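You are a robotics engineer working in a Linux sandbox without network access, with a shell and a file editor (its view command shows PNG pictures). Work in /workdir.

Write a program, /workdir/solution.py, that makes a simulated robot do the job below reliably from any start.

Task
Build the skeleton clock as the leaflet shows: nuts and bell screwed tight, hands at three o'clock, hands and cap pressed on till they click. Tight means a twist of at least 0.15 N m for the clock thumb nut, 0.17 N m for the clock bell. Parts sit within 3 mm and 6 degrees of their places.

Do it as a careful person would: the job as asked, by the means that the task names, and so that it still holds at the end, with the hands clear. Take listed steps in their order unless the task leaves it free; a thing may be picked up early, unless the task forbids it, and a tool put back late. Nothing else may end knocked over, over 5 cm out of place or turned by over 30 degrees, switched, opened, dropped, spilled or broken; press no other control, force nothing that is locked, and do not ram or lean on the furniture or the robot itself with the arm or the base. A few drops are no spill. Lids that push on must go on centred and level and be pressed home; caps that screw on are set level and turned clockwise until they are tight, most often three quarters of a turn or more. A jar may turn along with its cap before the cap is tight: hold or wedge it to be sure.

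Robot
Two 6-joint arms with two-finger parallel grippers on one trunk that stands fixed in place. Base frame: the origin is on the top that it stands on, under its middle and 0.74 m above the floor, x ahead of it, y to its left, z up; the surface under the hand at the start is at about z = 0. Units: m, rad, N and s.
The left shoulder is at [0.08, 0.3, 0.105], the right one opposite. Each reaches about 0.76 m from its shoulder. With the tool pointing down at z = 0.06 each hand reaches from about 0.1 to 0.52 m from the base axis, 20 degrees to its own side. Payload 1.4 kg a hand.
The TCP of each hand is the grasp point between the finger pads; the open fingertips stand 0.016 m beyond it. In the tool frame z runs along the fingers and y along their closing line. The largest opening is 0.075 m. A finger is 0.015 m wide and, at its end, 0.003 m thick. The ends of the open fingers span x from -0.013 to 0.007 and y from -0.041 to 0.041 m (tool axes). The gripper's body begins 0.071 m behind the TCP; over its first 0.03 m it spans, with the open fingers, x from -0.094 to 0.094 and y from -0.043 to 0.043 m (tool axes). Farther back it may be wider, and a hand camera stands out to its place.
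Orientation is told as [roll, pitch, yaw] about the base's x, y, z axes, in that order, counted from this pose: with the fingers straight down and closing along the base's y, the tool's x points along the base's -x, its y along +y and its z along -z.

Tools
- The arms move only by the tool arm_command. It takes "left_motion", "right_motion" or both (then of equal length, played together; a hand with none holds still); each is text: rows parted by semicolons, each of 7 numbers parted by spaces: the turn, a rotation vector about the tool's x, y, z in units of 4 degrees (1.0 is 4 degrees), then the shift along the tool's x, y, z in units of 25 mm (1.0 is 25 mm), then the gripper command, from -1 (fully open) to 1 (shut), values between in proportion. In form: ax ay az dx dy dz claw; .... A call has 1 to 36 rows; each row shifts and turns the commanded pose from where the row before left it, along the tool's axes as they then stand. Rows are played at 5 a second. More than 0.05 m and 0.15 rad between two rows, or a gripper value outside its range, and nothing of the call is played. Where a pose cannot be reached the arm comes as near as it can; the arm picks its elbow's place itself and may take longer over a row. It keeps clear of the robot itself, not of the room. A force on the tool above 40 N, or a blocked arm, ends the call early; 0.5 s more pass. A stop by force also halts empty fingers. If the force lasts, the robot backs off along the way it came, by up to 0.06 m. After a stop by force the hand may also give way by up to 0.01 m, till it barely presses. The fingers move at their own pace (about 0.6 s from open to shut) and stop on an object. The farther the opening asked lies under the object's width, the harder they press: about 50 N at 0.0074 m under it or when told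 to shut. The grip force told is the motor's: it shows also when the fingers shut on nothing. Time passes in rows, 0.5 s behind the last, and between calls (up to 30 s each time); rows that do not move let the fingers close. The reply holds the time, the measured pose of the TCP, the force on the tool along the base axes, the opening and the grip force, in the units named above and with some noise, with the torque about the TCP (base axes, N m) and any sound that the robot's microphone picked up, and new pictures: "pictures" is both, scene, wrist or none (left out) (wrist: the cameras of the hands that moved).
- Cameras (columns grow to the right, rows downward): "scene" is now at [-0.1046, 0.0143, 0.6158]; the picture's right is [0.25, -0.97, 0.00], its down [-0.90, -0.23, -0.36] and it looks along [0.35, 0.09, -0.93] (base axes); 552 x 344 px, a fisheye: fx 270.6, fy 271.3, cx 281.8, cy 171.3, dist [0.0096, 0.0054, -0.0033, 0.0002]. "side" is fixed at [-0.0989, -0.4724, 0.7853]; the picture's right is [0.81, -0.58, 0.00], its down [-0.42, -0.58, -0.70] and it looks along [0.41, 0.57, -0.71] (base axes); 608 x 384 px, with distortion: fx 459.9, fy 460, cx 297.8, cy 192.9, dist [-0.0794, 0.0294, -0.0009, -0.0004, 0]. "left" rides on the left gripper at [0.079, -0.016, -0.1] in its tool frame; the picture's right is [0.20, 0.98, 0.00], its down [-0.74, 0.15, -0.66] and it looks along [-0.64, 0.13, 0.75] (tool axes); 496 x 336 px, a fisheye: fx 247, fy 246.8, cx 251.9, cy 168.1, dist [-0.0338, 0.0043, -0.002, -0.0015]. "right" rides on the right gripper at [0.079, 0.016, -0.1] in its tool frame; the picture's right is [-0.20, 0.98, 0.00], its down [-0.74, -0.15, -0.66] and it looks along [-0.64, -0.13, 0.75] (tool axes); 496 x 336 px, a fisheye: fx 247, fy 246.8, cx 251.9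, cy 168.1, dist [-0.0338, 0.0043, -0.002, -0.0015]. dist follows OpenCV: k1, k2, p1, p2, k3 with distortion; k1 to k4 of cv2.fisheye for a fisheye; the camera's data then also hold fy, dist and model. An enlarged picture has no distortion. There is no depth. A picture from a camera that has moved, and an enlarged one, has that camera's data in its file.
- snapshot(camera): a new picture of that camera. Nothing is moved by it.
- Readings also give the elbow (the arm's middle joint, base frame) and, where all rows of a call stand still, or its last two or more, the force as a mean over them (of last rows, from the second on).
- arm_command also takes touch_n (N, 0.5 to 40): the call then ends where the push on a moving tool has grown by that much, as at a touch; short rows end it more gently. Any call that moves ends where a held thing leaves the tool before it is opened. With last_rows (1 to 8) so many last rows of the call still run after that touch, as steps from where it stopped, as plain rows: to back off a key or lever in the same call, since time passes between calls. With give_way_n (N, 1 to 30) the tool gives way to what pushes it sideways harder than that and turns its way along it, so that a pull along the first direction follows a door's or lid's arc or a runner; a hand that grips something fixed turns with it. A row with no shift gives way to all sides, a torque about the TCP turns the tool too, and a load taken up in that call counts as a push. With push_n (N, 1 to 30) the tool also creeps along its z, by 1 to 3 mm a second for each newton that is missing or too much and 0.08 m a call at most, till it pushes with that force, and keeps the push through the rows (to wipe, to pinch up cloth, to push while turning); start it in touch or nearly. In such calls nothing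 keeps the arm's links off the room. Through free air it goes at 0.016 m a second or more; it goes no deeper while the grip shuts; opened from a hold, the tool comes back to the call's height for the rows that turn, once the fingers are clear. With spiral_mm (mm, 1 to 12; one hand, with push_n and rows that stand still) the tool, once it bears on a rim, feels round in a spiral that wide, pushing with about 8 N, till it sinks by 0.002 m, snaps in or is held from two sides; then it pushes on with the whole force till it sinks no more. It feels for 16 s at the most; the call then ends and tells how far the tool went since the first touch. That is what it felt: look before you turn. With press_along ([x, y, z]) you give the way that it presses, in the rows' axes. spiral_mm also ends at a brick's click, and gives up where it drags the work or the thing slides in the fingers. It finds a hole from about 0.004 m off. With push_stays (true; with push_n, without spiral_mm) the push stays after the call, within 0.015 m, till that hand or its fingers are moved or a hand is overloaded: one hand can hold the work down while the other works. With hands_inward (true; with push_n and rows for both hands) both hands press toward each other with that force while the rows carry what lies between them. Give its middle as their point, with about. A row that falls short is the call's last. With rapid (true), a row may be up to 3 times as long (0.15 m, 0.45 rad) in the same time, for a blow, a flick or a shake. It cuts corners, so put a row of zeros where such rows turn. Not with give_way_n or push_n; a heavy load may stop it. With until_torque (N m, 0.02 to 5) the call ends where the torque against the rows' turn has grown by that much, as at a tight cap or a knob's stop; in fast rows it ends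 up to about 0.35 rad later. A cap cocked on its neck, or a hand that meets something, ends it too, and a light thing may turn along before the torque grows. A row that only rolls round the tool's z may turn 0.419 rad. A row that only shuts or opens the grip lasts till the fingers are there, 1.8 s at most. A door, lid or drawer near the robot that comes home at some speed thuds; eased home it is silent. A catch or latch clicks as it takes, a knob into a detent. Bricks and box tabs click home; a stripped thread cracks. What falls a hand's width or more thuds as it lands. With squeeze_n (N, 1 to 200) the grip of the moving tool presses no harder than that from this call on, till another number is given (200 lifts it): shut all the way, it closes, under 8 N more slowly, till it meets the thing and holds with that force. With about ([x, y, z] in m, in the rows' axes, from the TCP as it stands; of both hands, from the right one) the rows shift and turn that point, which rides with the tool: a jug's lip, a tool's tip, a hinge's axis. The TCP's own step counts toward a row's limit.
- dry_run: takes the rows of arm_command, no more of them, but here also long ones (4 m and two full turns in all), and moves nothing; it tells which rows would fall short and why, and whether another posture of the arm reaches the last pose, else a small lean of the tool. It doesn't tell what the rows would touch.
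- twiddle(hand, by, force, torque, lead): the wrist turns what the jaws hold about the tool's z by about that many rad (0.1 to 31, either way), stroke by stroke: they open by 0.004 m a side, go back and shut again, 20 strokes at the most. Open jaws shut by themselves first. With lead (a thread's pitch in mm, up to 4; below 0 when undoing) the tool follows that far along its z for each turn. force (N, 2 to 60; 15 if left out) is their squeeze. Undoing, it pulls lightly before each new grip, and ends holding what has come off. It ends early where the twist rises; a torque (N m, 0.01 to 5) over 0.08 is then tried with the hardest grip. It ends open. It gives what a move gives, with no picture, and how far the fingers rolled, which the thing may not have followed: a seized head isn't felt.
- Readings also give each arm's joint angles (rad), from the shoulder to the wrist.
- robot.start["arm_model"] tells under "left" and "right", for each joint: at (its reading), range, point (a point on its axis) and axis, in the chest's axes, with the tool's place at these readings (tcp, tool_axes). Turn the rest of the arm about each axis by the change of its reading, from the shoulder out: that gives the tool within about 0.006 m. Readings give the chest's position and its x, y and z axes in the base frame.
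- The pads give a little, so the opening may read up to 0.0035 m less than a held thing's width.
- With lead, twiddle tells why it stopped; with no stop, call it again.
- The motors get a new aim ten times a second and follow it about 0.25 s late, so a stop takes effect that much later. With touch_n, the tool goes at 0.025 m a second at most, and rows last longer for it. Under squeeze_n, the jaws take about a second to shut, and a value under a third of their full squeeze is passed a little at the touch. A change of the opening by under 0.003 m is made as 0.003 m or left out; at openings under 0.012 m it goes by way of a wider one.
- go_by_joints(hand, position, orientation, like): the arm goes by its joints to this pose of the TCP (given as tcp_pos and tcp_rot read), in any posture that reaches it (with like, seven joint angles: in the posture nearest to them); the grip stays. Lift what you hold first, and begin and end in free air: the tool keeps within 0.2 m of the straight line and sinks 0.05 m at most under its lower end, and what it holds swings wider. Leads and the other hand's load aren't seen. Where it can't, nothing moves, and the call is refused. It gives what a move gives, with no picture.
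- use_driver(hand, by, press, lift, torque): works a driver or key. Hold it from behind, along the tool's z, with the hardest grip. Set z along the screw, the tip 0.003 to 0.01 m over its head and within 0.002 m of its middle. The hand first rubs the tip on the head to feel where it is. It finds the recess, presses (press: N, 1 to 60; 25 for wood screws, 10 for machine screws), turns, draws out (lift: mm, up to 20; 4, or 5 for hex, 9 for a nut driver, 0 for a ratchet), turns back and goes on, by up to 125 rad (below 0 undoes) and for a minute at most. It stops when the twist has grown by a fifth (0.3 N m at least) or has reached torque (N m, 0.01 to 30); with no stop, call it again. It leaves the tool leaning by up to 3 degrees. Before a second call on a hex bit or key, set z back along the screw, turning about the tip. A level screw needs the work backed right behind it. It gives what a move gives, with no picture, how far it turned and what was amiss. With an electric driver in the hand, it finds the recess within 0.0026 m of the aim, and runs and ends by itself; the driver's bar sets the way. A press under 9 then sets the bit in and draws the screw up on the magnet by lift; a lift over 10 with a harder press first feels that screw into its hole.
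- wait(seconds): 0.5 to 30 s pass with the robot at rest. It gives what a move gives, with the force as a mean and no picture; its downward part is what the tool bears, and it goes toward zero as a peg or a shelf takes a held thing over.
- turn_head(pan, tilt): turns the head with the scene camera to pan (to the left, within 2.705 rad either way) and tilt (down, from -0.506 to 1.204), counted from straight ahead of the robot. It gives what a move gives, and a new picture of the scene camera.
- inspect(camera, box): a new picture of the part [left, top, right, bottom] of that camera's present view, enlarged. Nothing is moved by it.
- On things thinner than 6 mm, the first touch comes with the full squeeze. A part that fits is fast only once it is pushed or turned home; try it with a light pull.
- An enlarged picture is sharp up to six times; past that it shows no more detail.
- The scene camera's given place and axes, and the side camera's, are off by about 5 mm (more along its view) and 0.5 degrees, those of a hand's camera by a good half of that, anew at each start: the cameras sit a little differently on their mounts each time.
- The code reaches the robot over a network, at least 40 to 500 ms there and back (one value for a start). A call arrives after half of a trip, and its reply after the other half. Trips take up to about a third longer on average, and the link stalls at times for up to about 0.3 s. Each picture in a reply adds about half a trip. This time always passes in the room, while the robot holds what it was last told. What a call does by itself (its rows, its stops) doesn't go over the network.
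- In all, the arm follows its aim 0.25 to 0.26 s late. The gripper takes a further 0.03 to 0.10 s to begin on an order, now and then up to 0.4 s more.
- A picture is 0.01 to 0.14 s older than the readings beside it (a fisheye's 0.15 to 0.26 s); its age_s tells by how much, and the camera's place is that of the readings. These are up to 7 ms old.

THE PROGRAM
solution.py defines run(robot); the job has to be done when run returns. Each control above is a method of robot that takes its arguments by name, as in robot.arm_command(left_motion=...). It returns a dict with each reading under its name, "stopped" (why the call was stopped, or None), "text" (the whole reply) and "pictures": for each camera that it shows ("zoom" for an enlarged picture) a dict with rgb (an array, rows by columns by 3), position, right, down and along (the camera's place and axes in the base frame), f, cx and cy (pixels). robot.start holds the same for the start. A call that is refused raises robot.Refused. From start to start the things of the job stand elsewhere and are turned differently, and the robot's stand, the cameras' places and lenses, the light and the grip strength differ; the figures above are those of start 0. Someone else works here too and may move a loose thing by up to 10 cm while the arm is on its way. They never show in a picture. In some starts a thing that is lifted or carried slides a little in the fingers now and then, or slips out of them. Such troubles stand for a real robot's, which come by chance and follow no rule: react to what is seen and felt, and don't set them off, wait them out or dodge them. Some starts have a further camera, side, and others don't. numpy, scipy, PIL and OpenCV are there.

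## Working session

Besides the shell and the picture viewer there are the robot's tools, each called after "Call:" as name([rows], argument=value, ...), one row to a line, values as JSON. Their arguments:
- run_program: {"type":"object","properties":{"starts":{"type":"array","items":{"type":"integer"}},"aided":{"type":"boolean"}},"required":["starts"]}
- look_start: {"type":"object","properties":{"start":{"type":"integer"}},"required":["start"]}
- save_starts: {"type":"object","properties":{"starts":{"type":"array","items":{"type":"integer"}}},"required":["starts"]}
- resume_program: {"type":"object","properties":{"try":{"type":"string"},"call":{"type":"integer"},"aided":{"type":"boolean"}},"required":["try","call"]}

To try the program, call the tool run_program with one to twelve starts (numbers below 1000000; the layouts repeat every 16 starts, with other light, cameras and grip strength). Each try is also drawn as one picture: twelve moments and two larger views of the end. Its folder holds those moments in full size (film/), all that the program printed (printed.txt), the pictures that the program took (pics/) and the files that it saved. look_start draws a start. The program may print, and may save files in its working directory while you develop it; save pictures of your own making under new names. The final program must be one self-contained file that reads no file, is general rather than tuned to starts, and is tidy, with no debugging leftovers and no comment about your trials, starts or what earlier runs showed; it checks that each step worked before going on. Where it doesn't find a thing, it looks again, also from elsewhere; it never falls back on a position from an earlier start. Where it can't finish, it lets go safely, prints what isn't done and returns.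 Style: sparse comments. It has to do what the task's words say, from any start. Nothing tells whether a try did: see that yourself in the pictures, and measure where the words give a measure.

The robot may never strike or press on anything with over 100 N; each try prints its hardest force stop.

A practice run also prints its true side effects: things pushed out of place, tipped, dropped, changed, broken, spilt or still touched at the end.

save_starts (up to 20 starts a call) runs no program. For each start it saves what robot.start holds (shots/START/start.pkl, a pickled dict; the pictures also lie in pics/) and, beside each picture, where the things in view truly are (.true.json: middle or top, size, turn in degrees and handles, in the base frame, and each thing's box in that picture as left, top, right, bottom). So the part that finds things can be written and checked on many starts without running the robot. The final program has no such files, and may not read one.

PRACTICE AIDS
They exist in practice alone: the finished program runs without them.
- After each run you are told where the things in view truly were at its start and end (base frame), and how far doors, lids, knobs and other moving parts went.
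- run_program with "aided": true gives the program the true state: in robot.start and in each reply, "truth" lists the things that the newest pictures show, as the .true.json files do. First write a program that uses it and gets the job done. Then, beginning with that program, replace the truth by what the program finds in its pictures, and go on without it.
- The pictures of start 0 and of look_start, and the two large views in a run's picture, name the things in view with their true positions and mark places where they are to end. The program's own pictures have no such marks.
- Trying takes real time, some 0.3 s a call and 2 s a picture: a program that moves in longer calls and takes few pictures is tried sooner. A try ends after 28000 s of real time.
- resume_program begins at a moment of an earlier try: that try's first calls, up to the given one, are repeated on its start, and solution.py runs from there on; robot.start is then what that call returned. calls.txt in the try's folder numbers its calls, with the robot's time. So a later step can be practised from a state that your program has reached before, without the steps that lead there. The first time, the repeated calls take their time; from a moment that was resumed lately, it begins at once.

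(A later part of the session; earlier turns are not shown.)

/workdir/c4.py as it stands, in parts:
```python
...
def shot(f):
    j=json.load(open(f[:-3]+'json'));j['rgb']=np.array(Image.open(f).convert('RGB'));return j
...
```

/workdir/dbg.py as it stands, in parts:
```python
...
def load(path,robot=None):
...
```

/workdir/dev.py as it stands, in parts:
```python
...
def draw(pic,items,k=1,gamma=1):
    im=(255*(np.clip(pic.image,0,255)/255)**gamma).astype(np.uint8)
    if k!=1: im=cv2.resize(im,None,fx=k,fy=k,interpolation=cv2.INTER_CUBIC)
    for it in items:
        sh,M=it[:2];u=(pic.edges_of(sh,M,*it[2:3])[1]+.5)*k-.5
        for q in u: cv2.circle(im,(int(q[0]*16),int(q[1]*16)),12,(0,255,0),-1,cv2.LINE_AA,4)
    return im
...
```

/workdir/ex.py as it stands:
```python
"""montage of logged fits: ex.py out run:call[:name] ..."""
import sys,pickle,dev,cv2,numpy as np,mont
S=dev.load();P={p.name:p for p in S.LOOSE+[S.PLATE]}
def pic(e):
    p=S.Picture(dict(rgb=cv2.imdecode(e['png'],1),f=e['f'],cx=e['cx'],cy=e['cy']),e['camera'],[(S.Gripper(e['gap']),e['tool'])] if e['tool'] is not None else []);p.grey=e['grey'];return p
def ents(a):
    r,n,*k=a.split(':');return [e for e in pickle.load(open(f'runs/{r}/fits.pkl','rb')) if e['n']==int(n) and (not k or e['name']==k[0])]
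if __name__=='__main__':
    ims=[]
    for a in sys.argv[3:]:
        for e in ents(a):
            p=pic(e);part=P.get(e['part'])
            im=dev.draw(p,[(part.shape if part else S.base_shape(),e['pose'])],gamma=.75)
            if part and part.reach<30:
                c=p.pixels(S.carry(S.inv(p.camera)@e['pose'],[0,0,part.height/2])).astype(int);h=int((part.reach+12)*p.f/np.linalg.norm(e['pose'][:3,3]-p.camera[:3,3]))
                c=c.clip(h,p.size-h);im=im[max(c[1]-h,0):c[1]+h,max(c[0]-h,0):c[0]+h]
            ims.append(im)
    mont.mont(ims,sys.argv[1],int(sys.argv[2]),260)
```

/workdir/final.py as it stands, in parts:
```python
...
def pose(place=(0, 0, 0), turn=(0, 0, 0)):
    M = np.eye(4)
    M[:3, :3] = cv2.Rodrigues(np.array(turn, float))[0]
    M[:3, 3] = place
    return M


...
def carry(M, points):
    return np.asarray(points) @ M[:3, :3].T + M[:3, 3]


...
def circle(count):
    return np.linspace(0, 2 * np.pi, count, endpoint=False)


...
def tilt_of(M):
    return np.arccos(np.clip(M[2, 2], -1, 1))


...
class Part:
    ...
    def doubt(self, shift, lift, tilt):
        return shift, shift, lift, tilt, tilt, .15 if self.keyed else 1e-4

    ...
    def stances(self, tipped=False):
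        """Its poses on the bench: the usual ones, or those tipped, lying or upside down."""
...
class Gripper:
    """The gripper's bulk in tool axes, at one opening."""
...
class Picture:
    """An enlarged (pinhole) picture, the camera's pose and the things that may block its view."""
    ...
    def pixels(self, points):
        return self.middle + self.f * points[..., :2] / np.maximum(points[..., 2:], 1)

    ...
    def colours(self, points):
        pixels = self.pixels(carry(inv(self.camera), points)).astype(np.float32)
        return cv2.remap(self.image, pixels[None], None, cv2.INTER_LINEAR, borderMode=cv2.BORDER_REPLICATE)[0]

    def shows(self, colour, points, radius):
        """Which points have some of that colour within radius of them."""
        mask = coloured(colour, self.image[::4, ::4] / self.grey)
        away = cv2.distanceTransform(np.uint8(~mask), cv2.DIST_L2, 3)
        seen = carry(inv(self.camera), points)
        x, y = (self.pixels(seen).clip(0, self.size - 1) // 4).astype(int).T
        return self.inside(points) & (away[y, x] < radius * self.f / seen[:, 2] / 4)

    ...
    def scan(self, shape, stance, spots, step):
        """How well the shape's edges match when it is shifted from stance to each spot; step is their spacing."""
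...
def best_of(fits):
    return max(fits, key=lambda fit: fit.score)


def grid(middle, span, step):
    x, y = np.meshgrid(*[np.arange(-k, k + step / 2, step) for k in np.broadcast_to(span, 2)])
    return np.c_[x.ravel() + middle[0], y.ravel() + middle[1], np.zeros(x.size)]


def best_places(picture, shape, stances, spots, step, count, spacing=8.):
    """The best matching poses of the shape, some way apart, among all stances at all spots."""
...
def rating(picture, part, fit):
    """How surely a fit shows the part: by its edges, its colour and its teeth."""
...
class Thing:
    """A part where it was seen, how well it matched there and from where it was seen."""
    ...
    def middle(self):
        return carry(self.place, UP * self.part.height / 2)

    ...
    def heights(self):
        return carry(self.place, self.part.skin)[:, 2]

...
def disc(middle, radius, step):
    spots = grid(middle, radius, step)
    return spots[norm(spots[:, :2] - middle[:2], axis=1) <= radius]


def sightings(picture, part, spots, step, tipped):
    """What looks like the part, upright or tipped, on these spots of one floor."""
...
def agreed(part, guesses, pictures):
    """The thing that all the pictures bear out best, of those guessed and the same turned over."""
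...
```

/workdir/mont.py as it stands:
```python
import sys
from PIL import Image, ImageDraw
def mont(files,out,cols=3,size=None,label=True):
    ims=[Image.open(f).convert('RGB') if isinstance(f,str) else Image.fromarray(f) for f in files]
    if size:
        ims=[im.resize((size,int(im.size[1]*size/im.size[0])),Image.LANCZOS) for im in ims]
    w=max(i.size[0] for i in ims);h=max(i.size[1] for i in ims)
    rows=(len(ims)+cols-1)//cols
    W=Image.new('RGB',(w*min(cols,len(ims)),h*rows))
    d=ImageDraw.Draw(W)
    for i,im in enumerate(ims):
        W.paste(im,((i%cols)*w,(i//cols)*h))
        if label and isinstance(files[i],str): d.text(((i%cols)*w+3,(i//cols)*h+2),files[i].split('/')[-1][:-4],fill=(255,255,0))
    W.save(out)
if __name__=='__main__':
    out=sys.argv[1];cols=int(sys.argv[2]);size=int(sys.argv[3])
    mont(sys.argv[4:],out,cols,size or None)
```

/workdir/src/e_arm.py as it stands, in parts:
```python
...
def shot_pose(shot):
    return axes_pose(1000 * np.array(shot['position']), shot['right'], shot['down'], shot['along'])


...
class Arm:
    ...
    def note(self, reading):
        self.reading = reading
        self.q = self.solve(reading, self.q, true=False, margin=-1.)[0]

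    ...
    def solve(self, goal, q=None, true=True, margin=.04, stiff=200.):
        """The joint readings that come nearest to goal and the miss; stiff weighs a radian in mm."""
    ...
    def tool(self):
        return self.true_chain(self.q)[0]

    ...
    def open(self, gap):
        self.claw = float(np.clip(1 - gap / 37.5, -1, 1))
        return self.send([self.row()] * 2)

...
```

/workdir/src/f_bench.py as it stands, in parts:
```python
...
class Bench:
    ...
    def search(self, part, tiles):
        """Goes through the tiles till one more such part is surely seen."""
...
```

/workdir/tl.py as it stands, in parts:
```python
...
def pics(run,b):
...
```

```bash
cd /workdir && export OMP_NUM_THREADS=1 OPENBLAS_NUM_THREADS=1; f=runs/048_start85/out.txt; awk '/checkpoint 17/,/checkpoint 18/' $f | cut -c1-170 | grep -v 'base\|_hold' | tail -n +41 | head -18; python ex.py v/a.png 5 048_start85:1224:hold 048_start85:1227:hold 048_start85:1231 048_start85:1234 048_start85:1237 048_start85:1070 048_start85:1102:seated 048_start85:1171 048_start85:1282 && python mont.py v/b.png 3 420 runs/048_start85/1227_base.jpg runs/048_start85/1230_base.jpg runs/048_start85/1236_base.jpg && python -c "
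import cv2,numpy as np
a,b=cv2.imread('v/a.png'),cv2.imread('v/b.png');w=max(a.shape[1],b.shape[1])
cv2.imwrite('v/a.png',np.vstack([np.pad(x,((0,0),(0,w-x.shape[1]),(0,0))) for x in(a,b)]))"
```

```text
   1102_seated minute 0.71/215 [0.7 -0.1 0.1 -0.2 0.5 -0.8] tilt0
   1105_locate minute 0.71/200 [0.9 -0.1 -0.5 0.1 -0.3 -0.9] tilt0
   1107_locate minute 0.67/189 [-0.4 -0.3 -0.3 0.0 0.0 0.2] tilt0
   EVENT 1112 snap  [298. 141. 118.]
   1112 pressed 10 snap tip [296.0 130.1 103.4] lag [-1.2 0.2 -2.1] F [0.2 -0.7 11.4] M [-0.06 -0.01 0.02] gap 7.7 
   1118_seated minute 0.78/234 [-0.3 0.4 1.4 1.2 0.2 12.0] tilt1
plan minute hand [294. 133.  99.] 1.0 tilt 1 merit 0.68
pick left minute hand [294. 133.  99.] tilt 1 waist 0 lean 0.18 merit 0.81
   1121_locate minute 0.73/237 [1.8 -0.6 -1.1 -1.1 -0.1 0.4] tilt0
   1124_locate minute 0.70/235 [-0.7 -0.9 0.1 0.0 0.0 -0.1] tilt0
   1129_locate minute 0.74/231 [0.2 0.3 -0.0 -0.0 0.1 0.1] tilt0
   1130 shut tip [295.3 131.5 95.8] lag [-2.8 -2.4 0.7] F [2.8 -2.1 5.7] M [0.10 -0.03 -0.05] gap 14.1 
   EVENT 1131 pop  [301. 139. 140.]
   miss [-2.05  2.4  28.36] [ 0.72 -0.    3.74]
   miss [-1.52 -0.94 22.91] [-0.2  -0.41 -0.52]
   miss [-0.12 -1.19 21.84] [-0.17 -0.2  -0.24]
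   miss [ 0.41  0.5  21.65] [-0.27 -0.22  1.1 ]
   miss [ 0.4   0.17 20.14] [-0.14  0.44 -0.01]
```

View /workdir/v/a.png

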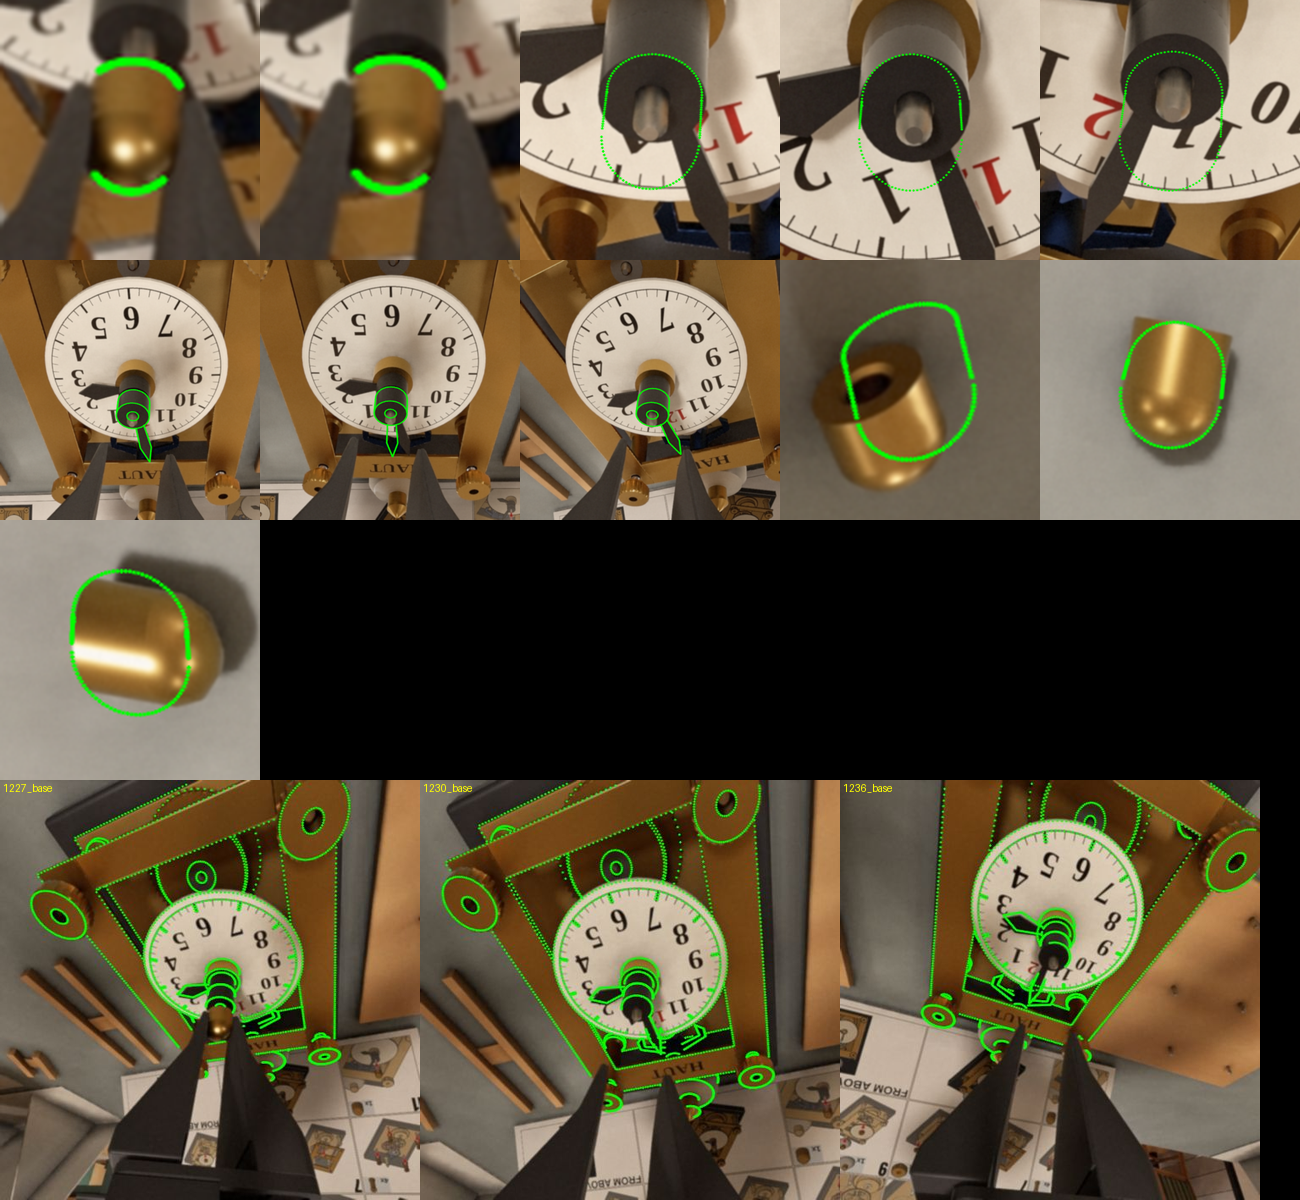

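```bash
cd /workdir && for r in 041_start48 041_start53 044_start79 047_start80 048_start97 048_start84 048_start85; do echo "## $r"; awk '/checkpoint 18/,/checkpoint 19/' runs/$r/out.txt | grep -v base | grep -A40 'pick left' | awk '/pick left/{print substr($0,1,70)} /locate/&&!s{printf "L%s %s %s ",$4,$5,$6} /shut/{s=1;print substr($0,1,40)} /_hold/{printf "h%s %s %s ",$4,$5,$6} /miss/{m=$0} /entered/{print "\n" m; print substr($0,1,130)} /seated|pressed/{print substr($0,1,100); if(++n>2) exit}'; done; for p in cap 'thumb nut' 'hour hand' pillar; do echo $p $(grep -h "pick left $p" runs/04[478]*/out.txt | grep 'tilt 0' | sed 's/.*\[//; s/\].*//' | awk '$3<40{printf "%d ",$3}'); done
```

```text
## 041_start48
pick left cap [98.  5. 14.] tilt 0 waist 0 lean 0.10 merit 0.86
L[15.4 -3.8 -2.8 pick left cap [83.  2. 10.] tilt 2 waist 0 lean -0.20 merit 0.90
L[-2.5 2.7 0.9 L[-0.4 -0.2 -0.2 L[-1.4 0.1 1.2    2196 shut tip [80.2 4.2 5.8] lag [0.5
h[0.6 0.0 -0.2 h[-0.6 -0.5 -0.3 h[0.3 -0.1 -0.8 h[-0.0 0.0 -0.2 h[0.1 0.1 -0.2 h[-0.0 0.1 -0.1 h[-0.0 -0.0 0.4 h[0.1 -0.0 -0.3 h[0.1 0.2 -0.2 
   miss [0.14 0.07 0.55] [ 0.3  -0.01  0.03]
   2213 entered 8.5 tip [281.2 128.9 106.5] lag [5.1 -7.9 -11.2] F [-1.1 -0.6 2.3] M [0.10 0.01 0.08] gap 12.6 
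   2218_seated cap 0.96/121 [-0.4 -0.2 0.9 1.4 0.1 -0.0] tilt2
## 041_start53
## 044_start79
pick left cap [190. -58.  10.] tilt 0 waist 0 lean -0.20 merit 0.93
L[0.4 3.2 0.2 L[-1.3 -1.7 5.1 L[-1.7 -0.2 -0.9    1359 shut tip [186.9 -57.8 8.7] lag [
h[0.2 0.4 -0.1 h[0.6 -1.0 -0.2 h[0.1 -0.0 -0.4 h[0.1 -0.3 0.3 h[-0.3 0.3 -0.2 h[0.2 0.0 -0.3 h[0.0 0.1 -0.3 h[0.0 0.0 0.0 h[0.2 0.2 -0.8 
   miss [-0.47 -0.45  1.46] [ 0.23  0.05 -0.31]
   1376 entered 7.5 tip [295.4 235.9 106.8] lag [-0.3 3.7 -6.2] F [-1.4 -1.3 3.6] M [0.00 0.05 0.09] gap 12.9 
   1381_seated cap 0.92/121 [0.3 0.1 1.3 -1.0 0.6 0.0] tilt1
## 047_start80
pick left cap [101.  -9.  13.] tilt 0 waist 0 lean 0.10 merit 0.82
L[3.1 0.4 -2.0 L[-0.5 -0.5 -0.9 L[0.0 -0.9 2.1    1574 shut tip [100.8 -12.4 6.2] lag [
h[0.0 -0.9 -0.1 h[0.3 -0.2 0.0 h[0.2 -0.4 0.4 h[0.1 -0.4 0.4 h[0.1 -0.4 0.4 h[0.1 -0.3 0.4 h[0.1 -0.3 0.4 h[0.0 -0.4 0.4 h[0.1 -0.1 0.2 h[0.0 -0.2 0.2 h[0.1 -0.1 0.1 
   miss [ 0.16 -0.62  1.13] [-0.48  0.19 -0.35]
   1596 entered 7.9 tip [291.5 128.3 107.0] lag [-4.8 -2.2 -6.2] F [0.8 -1.7 3.8] M [0.08 0.04 0.09] gap 12.5 
   1601_seated cap 0.88/123 [0.3 -0.2 0.1 -0.5 -0.7 -0.0] tilt1
## 048_start97
pick left cap [146.   4.  12.] tilt 0 waist 0 lean 0.10 merit 1.00
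L[-3.1 0.9 0.7 L[-1.1 1.0 -0.2 L[0.7 1.1 2.3    1228 shut tip [143.6 2.0 8.5] lag [-3
h[-0.8 0.5 -0.3 h[-0.3 0.4 -0.0 h[-0.1 0.3 0.1 h[0.5 0.4 0.5 h[0.3 0.3 0.6 h[0.4 0.3 0.5 h[0.4 0.3 0.6 h[0.3 0.2 0.4 h[0.4 0.3 0.5 h[0.2 0.1 0.3 h[0.1 0.2 0.2 
   miss [0.73 0.46 1.84] [ 0.58 -0.4  -0.08]
   1250 entered 7.2 tip [303.5 184.0 107.6] lag [0.2 -0.1 0.4] F [0.9 -1.0 5.6] M [-0.03 -0.10 0.02] gap 12.4 stopped in row 5 (le
   1254_seated cap 0.84/123 [-0.3 0.3 1.3 -0.0 -0.1 -0.0] tilt0
   1263 pressed 10 None tip [306.0 182.0 118.9] lag [-0.9 -0.5 -1.4] F [-0.9 0.5 11.6] M [-0.02 -0.0
   1264 pressed 15 None tip [305.7 182.3 118.4] lag [-1.4 -0.6 -1.8] F [-2.2 1.1 17.0] M [0.04 0.05 
## 048_start84
pick left cap [98.  4. 12.] tilt 0 waist 0 lean -0.20 merit 0.94
L[1.7 -0.8 -1.5 L[-0.5 -1.0 0.1 L[0.4 -0.1 -0.6    1337 shut tip [96.3 2.7 5.6] lag [1.5
h[0.0 0.2 -0.5 pick left cap [107.   6.  11.] tilt 2 waist 0 lean 0.10 merit 0.76
   1371 shut tip [106.9 4.4 3.4] lag [1.
h[-0.6 0.3 0.4 h[0.1 -0.1 0.6 h[-0.1 -0.0 0.1 h[-0.7 0.2 0.7 h[-0.6 0.2 0.7 h[-0.5 0.1 0.7 h[-0.5 0.2 0.6 h[0.9 -0.3 -1.4 
   miss [-0.38  0.26  0.86] [-0.46  0.17  0.29]
   1387 entered 8.1 tip [299.3 124.7 107.1] lag [-0.0 0.1 0.4] F [2.9 -1.8 3.4] M [0.00 -0.04 0.01] gap 12.3 stopped in row 4 (lef
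   1391_seated cap 0.87/123 [-0.4 0.5 1.5 -0.1 -0.3 -0.0] tilt0
   1400 pressed 10 None tip [300.3 124.6 119.1] lag [-1.9 0.0 0.3] F [-1.1 -0.2 12.2] M [0.08 0.01 0
   1401 pressed 15 None tip [300.3 124.5 118.9] lag [-2.0 0.0 0.1] F [-0.8 -0.1 16.4] M [0.04 -0.10 
## 048_start85
pick left cap [101.   2.  12.] tilt 0 waist 0 lean 0.25 merit 0.89
L[5.5 -1.3 0.0 L[-0.2 -0.5 0.7 L[0.3 -0.9 -0.0    1214 shut tip [98.7 -3.0 7.4] lag [-2
h[-0.9 -0.9 -1.9 h[1.1 1.3 1.2 h[-0.7 -1.7 -1.9 h[-0.5 -1.2 -1.1 h[-0.6 -1.3 -1.4 h[-0.8 -1.7 -1.7 
   miss [0.51 0.84 4.85] [-0.04  0.22 -0.07]
   1227 entered 4.1 tip [294.3 132.1 113.7] lag [-0.2 -0.2 0.3] F [-0.0 -0.4 8.2] M [0.01 -0.02 0.02] gap 12.8 stopped in row 3 (l
   1231_seated cap 0.30/123 [0.1 0.6 -1.1 0.3 0.0 0.0] tilt0
   1234_seated cap 0.23/122 [-0.3 0.0 -0.0 -0.1 0.1 0.0] tilt0
   1237_seated cap 0.26/123 [-0.1 -0.4 3.7 0.6 0.7 0.0] tilt1
cap 10 13 12 12 12
thumb nut 7 9 9 12 11 8 11 11 11 9 12 11
hour hand 7 9 9 9
pillar 22 33 22 22 23 32 34 21
```

```bash
cd /workdir && export OMP_NUM_THREADS=1 OPENBLAS_NUM_THREADS=1; cat > a8.py <<'E'
import ex,numpy as np,sys,dev,mont
S=ex.S
es=ex.ents(sys.argv[1]+':examine');pics=[ex.pic(e) for e in es];part=ex.P[es[0]['part']]
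thing=S.Thing(part,es[0]['guess'],eye=pics[0].camera[:3,3])
print('guess',thing.middle.round(),np.degrees(S.tilt_of(thing.place)).round(),thing.heights.min().round())
spots=S.disc(thing.middle,20,1.5)+max(thing.heights.min()-4,0)*S.UP
gs=[]
for i,p in enumerate(pics):
    for tipped in False,True:
        ss=S.sightings(p,part,spots,1.5,tipped)[:3];gs+=ss
        print(i,tipped,[(s.middle.round().tolist(),round(np.degrees(S.tilt_of(s.place))),round(s.score,2)) for s in ss])
for g in [thing]+gs:
    s=S.agreed(part,[g],pics);print(s.middle.round(),round(np.degrees(S.tilt_of(s.place))),round(s.score,2))
E
python a8.py 048_start85:1282; grep -n "cap" runs/048_start85/out.txt | grep -v 'examine\|hold\|locate\|Search' | tail -3; python - <<'E'
import re,glob,collections
D=collections.defaultdict(list)
for f in glob.glob('/workdir/runs/04[4-8]*/out.txt'):
    part=None;k=0
    for l in open(f):
        if l.startswith('pick'): part=l.split()[2];k=0
        m=re.search(r'entered (-?[\d.]+)',l)
        if m: D[part].append(float(m.group(1)))
for p,v in D.items(): print(p,sorted(v) if len(v)<32 else (len(v),sorted(v)[:14],sorted(v)[-3:]))
E
```

```text
guess [ 56. 153.  18.] 1.0 10.0
0 False [([60.0, 149.0, 12.0], 2, np.float64(0.56))]
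0 True [([61.0, 148.0, 11.0], 89, np.float64(0.56)), ([60.0, 149.0, 12.0], 35, np.float64(0.55)), ([60.0, 149.0, 12.0], 36, np.float64(0.53))]
1 False []
1 True [([61.0, 154.0, 8.0], 90, np.float64(0.61)), ([61.0, 154.0, 9.0], 91, np.float64(0.61)), ([61.0, 154.0, 14.0], 17, np.float64(0.5))]
2 False []
2 True [([63.0, 152.0, 8.0], 88, np.float64(0.66)), ([63.0, 152.0, 9.0], 88, np.float64(0.66)), ([63.0, 152.0, 8.0], 88, np.float64(0.66))]
[ 57. 151.  17.] 2 0.3
[ 57. 152.  17.] 3 0.31
[ 58. 151.  16.] 90 0.3
[ 60. 149.  13.] 35 0.43
[ 58. 150.  15.] 39 0.23
[ 61. 154.   9.] 94 0.3
[ 61. 154.   9.] 94 0.31
[ 61. 154.  12.] 18 0.5
[ 59. 152.   0.] 90 0.5
[ 59. 152.   0.] 90 0.51
[ 59. 152.   0.] 90 0.5
893:   1237_seated cap 0.26/123 [-0.1 -0.4 3.7 0.6 0.7 0.0] tilt1
895:   1240_seated cap 0.27/123 [-0.4 0.9 0.6 -0.7 1.2 0.0] tilt2
973:Stopped the cap is not to be found
barrel [6.5, 7.3, 7.5, 7.6, 7.6, 8.0, 8.3, 8.4, 8.6]
brass [7.9, 8.6, 8.7, 9.0, 9.3, 9.3, 9.8, 9.9, 9.9]
copper [7.1, 7.5, 7.8, 8.1, 8.3, 8.3, 8.4, 8.8, 9.3]
escape [6.6, 7.3, 7.4, 7.5, 9.1, 9.3, 9.5, 9.5, 9.6]
anchor [7.5, 7.9, 8.2, 8.5, 8.9, 9.4, 9.6, 9.7]
pillar (35, [6.7, 6.8, 7.3, 7.4, 7.6, 7.6, 7.8, 8.0, 8.1, 8.2, 8.3, 8.3, 8.3, 8.3], [10.4, 10.4, 10.4])
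front [-0.1, 0.0, 0.4, 1.6, 2.1, 2.6, 2.7, 3.1, 3.1, 3.2, 5.2, 5.9, 6.0, 6.3, 6.7, 6.9, 7.5, 7.6, 7.6, 7.9, 8.1, 8.6, 8.7, 9.1]
thumb (33, [2.9, 3.2, 3.4, 3.5, 3.6, 3.7, 3.9, 3.9, 3.9, 4.0, 4.0, 4.1, 4.1, 4.2], [4.9, 5.0, 5.1])
bell [7.6, 7.7, 8.0, 8.0, 8.1, 8.5, 10.0, 10.1]
dial [5.7, 5.7, 5.8, 5.8, 5.8, 5.9, 7.0, 7.7, 7.8, 8.1, 8.1, 8.2, 8.5, 8.9]
hour [6.7, 7.2, 7.5, 7.8, 8.2, 8.3]
minute [7.4, 8.2, 8.3, 8.4, 8.5, 9.6, 9.7]
cap [4.1, 7.2, 7.5, 7.9, 8.1]
```

```bash
cd /workdir && f=runs/048_start84/out.txt; awk '/checkpoint 04/,/checkpoint 05/' $f | cut -c1-130 | uniq | head -30; ls runs/048_start84/pics | awk -F_ '$1>=0' | sed -n 1,3p; grep -n "" runs/048_start84/calls.txt | sed -n 372,392p | cut -c1-60
```

```text
== checkpoint 04 333 t=610 cpu=134
plan anchor [494. 390.  22.] 0.82 tilt 1 merit 0.72
pick left anchor [494. 390.  22.] tilt 1 waist 0 lean 0.18 merit 0.84
   0336_locate anchor 0.75/341 [1.5 -0.3 -0.1 -1.3 -0.4 -2.5] tilt0
   0338_locate anchor 0.79/343 [1.1 -0.1 0.4 0.0 -0.0 -0.2] tilt0
   0343_locate anchor 0.81/329 [-1.3 -0.1 0.4 0.0 -0.0 0.0] tilt0
   345 shut tip [494.8 388.1 34.6] lag [0.2 1.9 0.1] F [7.1 1.9 4.3] M [-0.06 0.05 0.00] gap 12.0 
   0347_hold anchor 0.90/259 [0.2 -0.2 -0.1 -0.1 0.2 -5.8] tilt1
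   TRUE 348 blue anchor [412 150  35] tilt 94 yaw -51.0
   EVENT 348 thud  [370. 132. 151.]
   EVENT INJECTED drop at row 15 of 22 [375. 127. 135.] None
Trying again: injected drop.
   0378_examine anchor 0.31/0 [-5.2 -4.8 43.6 136.3 -9.5 20.8] tilt77
Searching for the anchor.
   no go: there is no clear way
   0455_examine anchor -0.01/0 [0.1 0.6 -2.2 2.3 -1.6 0.5] tilt131
Searching for the anchor.
   no go: there is no clear way
Searching for the anchor.
   no go: there is no clear way
   0718_examine anchor 0.12/0 [-0.4 4.2 30.3 179.8 1.4 0.9] tilt62
Searching for the anchor.
Stopped the anchor is not to be found
== checkpoint 05 744 t=1566 cpu=571
000_left.json
000_left.png
000_right.json
372:372 679.1 s inspect
373:373 683.2 s arm_command
374:374 683.4 s inspect
375:375 686.6 s arm_command
376:376 686.8 s inspect
377:377 691.2 s arm_command
378:378 691.4 s inspect
379:379 696.5 s dry_run
380:380 700.0 s arm_command
381:381 700.1 s inspect
382:382 700.5 s dry_run
383:383 704.3 s arm_command
384:384 704.5 s inspect
385:385 706.3 s dry_run
386:386 708.3 s arm_command
387:387 708.5 s inspect
388:388 710.9 s dry_run
389:389 713.3 s arm_command
390:390 713.5 s inspect
391:391 719.0 s arm_command
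392:392 719.2 s inspect
```

```bash
cd /workdir && ls runs/048_start84/pics | grep png | sed -n '150,200p' | tr '\n' ' '; python - <<'E'
import json,glob
for f in sorted(glob.glob('/workdir/runs/048_start84/pics/*.json'))[:3]: print(f,str(json.load(open(f)))[:200])
E
awk '$4=="inspect"||$4=="snapshot"||$4=="turn_head"{n++; if($1>348&&$1<380) printf "%s:%d ",$1,n}' runs/048_start84/calls.txt
```

```text
126_zoom.png 1270_zoom.png 1273_zoom.png 1276_zoom.png 1277_zoom.png 1279_zoom.png 1281_zoom.png 1284_zoom.png 1286_zoom.png 1290_zoom.png 1291_zoom.png 1294_zoom.png 1296_zoom.png 1309_zoom.png 130_right.png 1310_zoom.png 1313_zoom.png 1315_zoom.png 131_zoom.png 1321_zoom.png 1324_zoom.png 1326_zoom.png 1327_zoom.png 1330_zoom.png 1332_zoom.png 1334_zoom.png 1336_zoom.png 1338_zoom.png 133_zoom.png 1340_zoom.png 1344_zoom.png 1345_zoom.png 1348_zoom.png 1350_zoom.png 1365_zoom.png 1366_zoom.png 136_zoom.png 1370_zoom.png 1374_zoom.png 1376_zoom.png 1380_zoom.png 1383_zoom.png 1386_zoom.png 138_zoom.png 1392_zoom.png 1397_zoom.png 1401_zoom.png 1406_zoom.png 1409_zoom.png 140_zoom.png 1418_zoom.png /workdir/runs/048_start84/pics/000_left.json {'position': [0.3207, 0.2807, 0.2366], 'right': [-0.2092, 0.9778, -0.011], 'down': [0.7326, 0.1642, 0.6605], 'along': [0.6477, 0.1301, -0.7507], 'f': 247.0, 'cx': 251.9, 'cy': 168.1, 'fy': 246.8, 'dis
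/workdir/runs/048_start84/pics/000_right.json {'position': [0.3103, -0.2045, 0.2308], 'right': [0.1928, 0.9812, 0.0093], 'down': [0.7369, -0.1509, 0.659], 'along': [0.648, -0.1203, -0.7521], 'f': 247.0, 'cx': 251.9, 'cy': 168.1, 'fy': 246.8, 'dis
/workdir/runs/048_start84/pics/000_scene.json {'position': [-0.1061, 0.019, 0.6158], 'right': [0.3324, -0.9431, 0.0], 'down': [-0.879, -0.3098, -0.3624], 'along': [0.3417, 0.1205, -0.932], 'f': 270.6, 'cx': 281.8, 'cy': 171.3, 'fy': 271.3, 'dist'
354:148 356:149 358:150 360:151 362:152 364:153 366:154 368:155 370:156 372:157 374:158 376:159 378:160 
```

```bash
cd /workdir && L=$(ls runs/048_start84/pics | grep png | awk -F_ '$1>=349 && $1<=380' | sort -n | sed 's#^#runs/048_start84/pics/#'); echo $L | wc -w; python mont.py v/a.png 5 330 $L
```

```text
13
```

View /workdir/v/a.png

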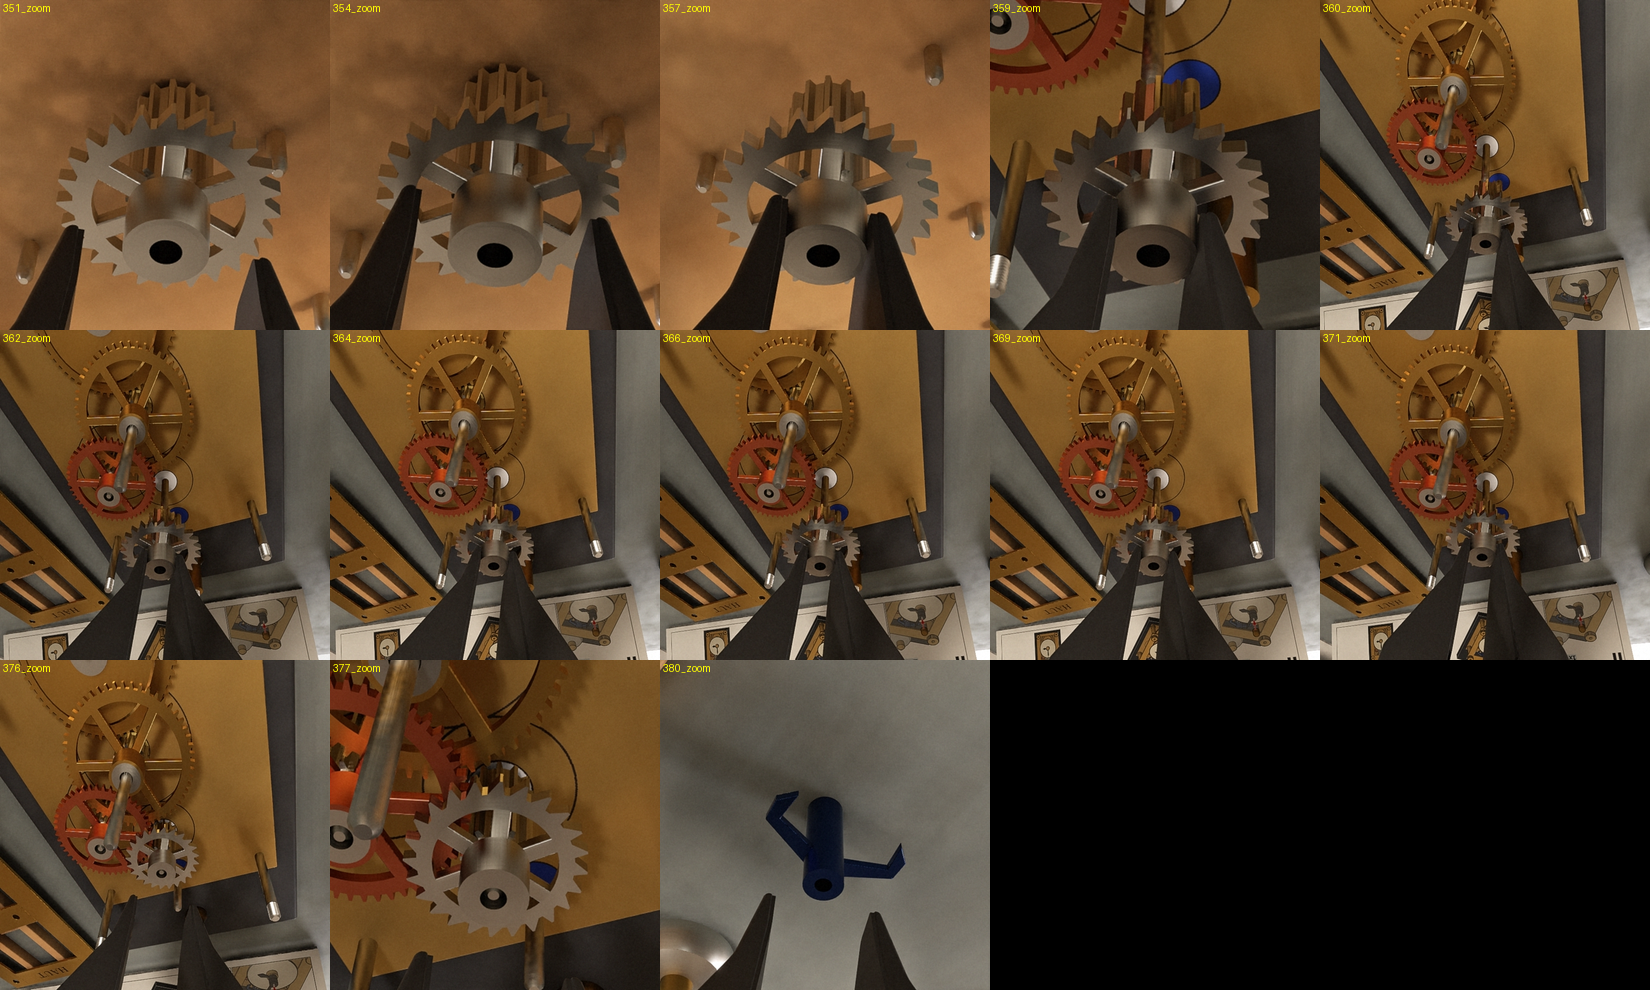

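```bash
cd /workdir && L=$(ls runs/048_start84/pics | grep png | awk -F_ '$1>=393 && $1<=430' | sort -n | head -10 | sed 's#^#runs/048_start84/pics/#'); python mont.py v/a.png 5 380 $L
```

```text
(no output)
```

View /workdir/v/a.png

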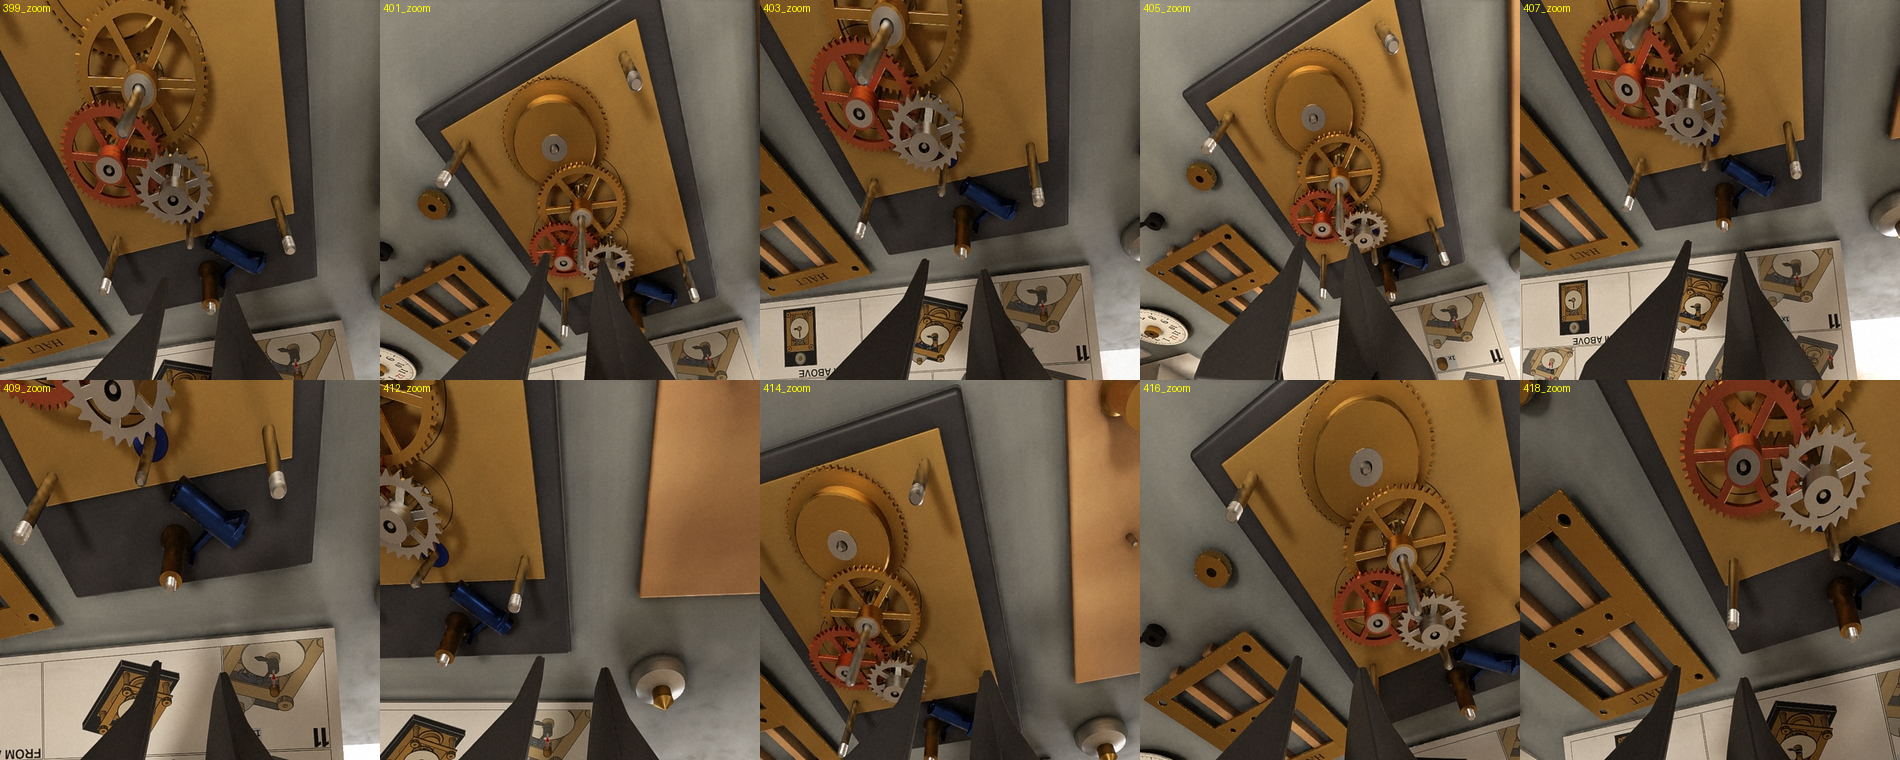

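```bash
cd /workdir && export OMP_NUM_THREADS=1 OPENBLAS_NUM_THREADS=1; cat > op.py <<'E'
"""offline pictures from a run's pics folder: op.pic(b,arm,run,n,gap)"""
import json,cv2,numpy as np,dev,dbg,glob
S=dev.load();S.st=S.dbg=lambda *a,**k:None
def ck(run,k='00'): return dbg.load(sorted(glob.glob(f'/workdir/runs/{run}/ck_{k}_*'))[0])
def pic(b,arm,run,n,gap=30):
    f=f'/workdir/runs/{run}/pics/{n:03d}_zoom';shot=json.load(open(f+'.json'));shot['rgb']=cv2.imread(f+'.png')[...,::-1].copy()
    R=S.shot_pose(shot)@S.inv(arm.mount);arm.q=arm.solve(R,true=False,margin=-1.)[0];arm.note(R);tool=arm.tool
    p=S.Picture(shot,tool@arm.eye,[(S.Gripper(gap),tool),*b.screens]);p.grey=arm.grey;return p
E
cat > a9.py <<'E'
import op,numpy as np,dev,mont,time
S=op.S;run='048_start84';b=op.ck(run,'04');part=S.ANCHOR;print(b.base[:3,3],b.left.grey)
true=b.base[:3,3]+(117,20,10);ims=[]
for n in 403,407,409:
    p=op.pic(b,b.left,run,n,22);print(n,p.colours(true[None]).round(),p.colours(true[None]+(10,25,-14)).round(),p.shows('blue',true[None],27))
    spots=S.disc(true,20,2.5)+25*S.UP
    pl=S.best_places(p,part.core,part.stances(True),spots,2.5,24,14);print([(round(m,2),round(np.degrees(S.tilt_of(M))),S.carry(M,(0,0,21)).round().tolist()) for m,M in pl[:5]])
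    ss=S.sightings(p,part,spots,2.5,True);print([(s.middle.round().tolist(),round(np.degrees(S.tilt_of(s.place))),round(s.score,2)) for s in ss[:4]])
    best=[]
    for m,M in pl[:6]:
        M=S.Fit(part.core,M,[p],part.doubt(4,6,.15),2.5)
        fs=[S.Fit(part.shape,M.pose@S.at(0,0,0,y),[p],part.doubt(4,6,.15),2.5) for y in S.circle(12)];f=S.best_of(fs);best.append(f);print('  core %.2f best %.2f rating %.2f'%(M.score,f.score,S.rating(p,part,f)),f.count,round(f.weakest,2),S.carry(f.pose,part.skin)[:,2].min().round())
    f=S.best_of(best);c=p.pixels(S.carry(S.inv(p.camera),true)).astype(int)
    ims.append(dev.draw(p,[(part.shape,f.pose)],3,.6)[3*c[1]-220:3*c[1]+220,3*c[0]-220:3*c[0]+220])
mont.mont(ims,'v/a.png',3,440)
E
python a9.py
```

```text
[298.35 125.61  25.  ] [136.98 130.78 117.45]
403 [[18. 28. 51.]] [[34. 30. 25.]] [ True]
[(np.float64(0.44), 45, [425.0, 146.0, 48.0]), (np.float64(0.39), 60, [413.0, 133.0, 47.0]), (np.float64(0.39), 60, [403.0, 151.0, 47.0]), (np.float64(0.39), 30, [400.0, 153.0, 50.0]), (np.float64(0.39), 60, [400.0, 151.0, 47.0])]
[([404.0, 148.0, 41.0], 45, np.float64(0.54)), ([408.0, 149.0, 40.0], 62, np.float64(0.5)), ([400.0, 146.0, 49.0], 59, np.float64(0.51)), ([410.0, 152.0, 41.0], 148, np.float64(0.51))]
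  core 0.50 best 0.52 rating 0.23 341 0.29 37.0
  core 0.42 best 0.39 rating 0.12 272 0.2 26.0
  core 0.45 best 0.50 rating 0.50 312 0.38 24.0
  core 0.48 best 0.44 rating 0.44 316 0.32 28.0
  core 0.61 best 0.49 rating 0.49 286 0.35 13.0
  core 0.57 best 0.51 rating 0.51 302 0.41 26.0
407 [[19. 29. 53.]] [[36. 32. 27.]] [ True]
[(np.float64(0.42), 30, [405.0, 156.0, 50.0]), (np.float64(0.4), 30, [403.0, 153.0, 50.0]), (np.float64(0.39), 150, [405.0, 156.0, 50.0]), (np.float64(0.38), 60, [413.0, 136.0, 47.0]), (np.float64(0.37), 60, [420.0, 148.0, 47.0])]
[([403.0, 148.0, 43.0], 45, np.float64(0.6)), ([406.0, 136.0, 50.0], 131, np.float64(0.58)), ([411.0, 149.0, 36.0], 63, np.float64(0.52)), ([403.0, 151.0, 49.0], 149, np.float64(0.52))]
  core 0.60 best 0.52 rating 0.52 311 0.44 20.0
  core 0.58 best 0.47 rating 0.47 319 0.32 29.0
  core 0.58 best 0.56 rating 0.55 262 0.4 21.0
  core 0.64 best 0.61 rating 0.24 263 0.21 31.0
  core 0.45 best 0.48 rating 0.20 218 0.28 32.0
  core 0.53 best 0.51 rating 0.49 266 0.31 26.0
409 [[19. 29. 53.]] [[49. 44. 40.]] [ True]
[(np.float64(0.44), 150, [410.0, 138.0, 50.0]), (np.float64(0.38), 60, [405.0, 151.0, 47.0]), (np.float64(0.36), 150, [403.0, 151.0, 50.0]), (np.float64(0.36), 135, [400.0, 151.0, 53.0]), (np.float64(0.35), 45, [403.0, 151.0, 48.0])]
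[([412.0, 147.0, 34.0], 79, np.float64(0.52)), ([404.0, 149.0, 47.0], 48, np.float64(0.51)), ([407.0, 148.0, 41.0], 85, np.float64(0.49)), ([405.0, 149.0, 46.0], 132, np.float64(0.46))]
  core 0.62 best 0.56 rating 0.21 279 0.21 29.0
  core 0.44 best 0.50 rating 0.50 273 0.37 18.0
  core 0.49 best 0.48 rating 0.41 261 0.19 23.0
  core 0.54 best 0.52 rating 0.51 255 0.35 21.0
  core 0.59 best 0.51 rating 0.51 290 0.39 27.0
  core 0.53 best 0.44 rating 0.40 324 0.21 20.0
```

```bash
cd /workdir && export OMP_NUM_THREADS=1 OPENBLAS_NUM_THREADS=1; cat > a10.py <<'E'
import op,numpy as np,dev,mont,time
S=op.S;run='048_start84';b=op.ck(run,'04');part=S.ANCHOR
true=b.base[:3,3]+(117,20,10);ims=[]
for n in 403,407,409:
    p=op.pic(b,b.left,run,n,22);c=[]
    for way in S.circle(24):
        M=S.at(*true,way)@S.pose(turn=(np.radians(94),0,0))@S.at(0,0,-21)
        for y in S.circle(12): c.append((p.scan(part.shape,M@S.at(0,0,0,y),S.grid((0,0),5,1.25),2.5).max(),way,M@S.at(0,0,0,y)))
    c.sort(key=lambda c:-c[0]);fs=[S.Fit(part.shape,M,[p],part.doubt(4,6,.15),3) for _,_,M in c[:16]];f=S.best_of(fs)
    print(n,'best %.2f rating %.2f'%(f.score,S.rating(p,part,f)),f.count,round(f.weakest,2),S.carry(f.pose,part.skin)[:,2].min().round(),np.degrees(S.tilt_of(f.pose)).round(),S.carry(f.pose,(0,0,21)).round(),'scan core %.2f full %.2f'%tuple(p.scan(s,f.pose,np.zeros((1,3)),2.5)[0] for s in(part.core,part.shape)))
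    c=p.pixels(S.carry(S.inv(p.camera),true)).astype(int)
    ims.append(dev.draw(p,[(part.shape,f.pose)],4,.6)[4*c[1]-220:4*c[1]+220,4*c[0]-220:4*c[0]+220])
mont.mont(ims,'v/a.png',3,440)
E
python a10.py
```

```text
403 best 0.46 rating 0.44 262 0.27 9.0 92.0 [414. 144.  36.] scan core 0.15 full 0.12
407 best 0.48 rating 0.48 243 0.37 7.0 94.0 [416. 144.  33.] scan core 0.16 full 0.15
409 best 0.38 rating 0.38 270 0.31 12.0 84.0 [415. 145.  37.] scan core 0.17 full 0.14
```

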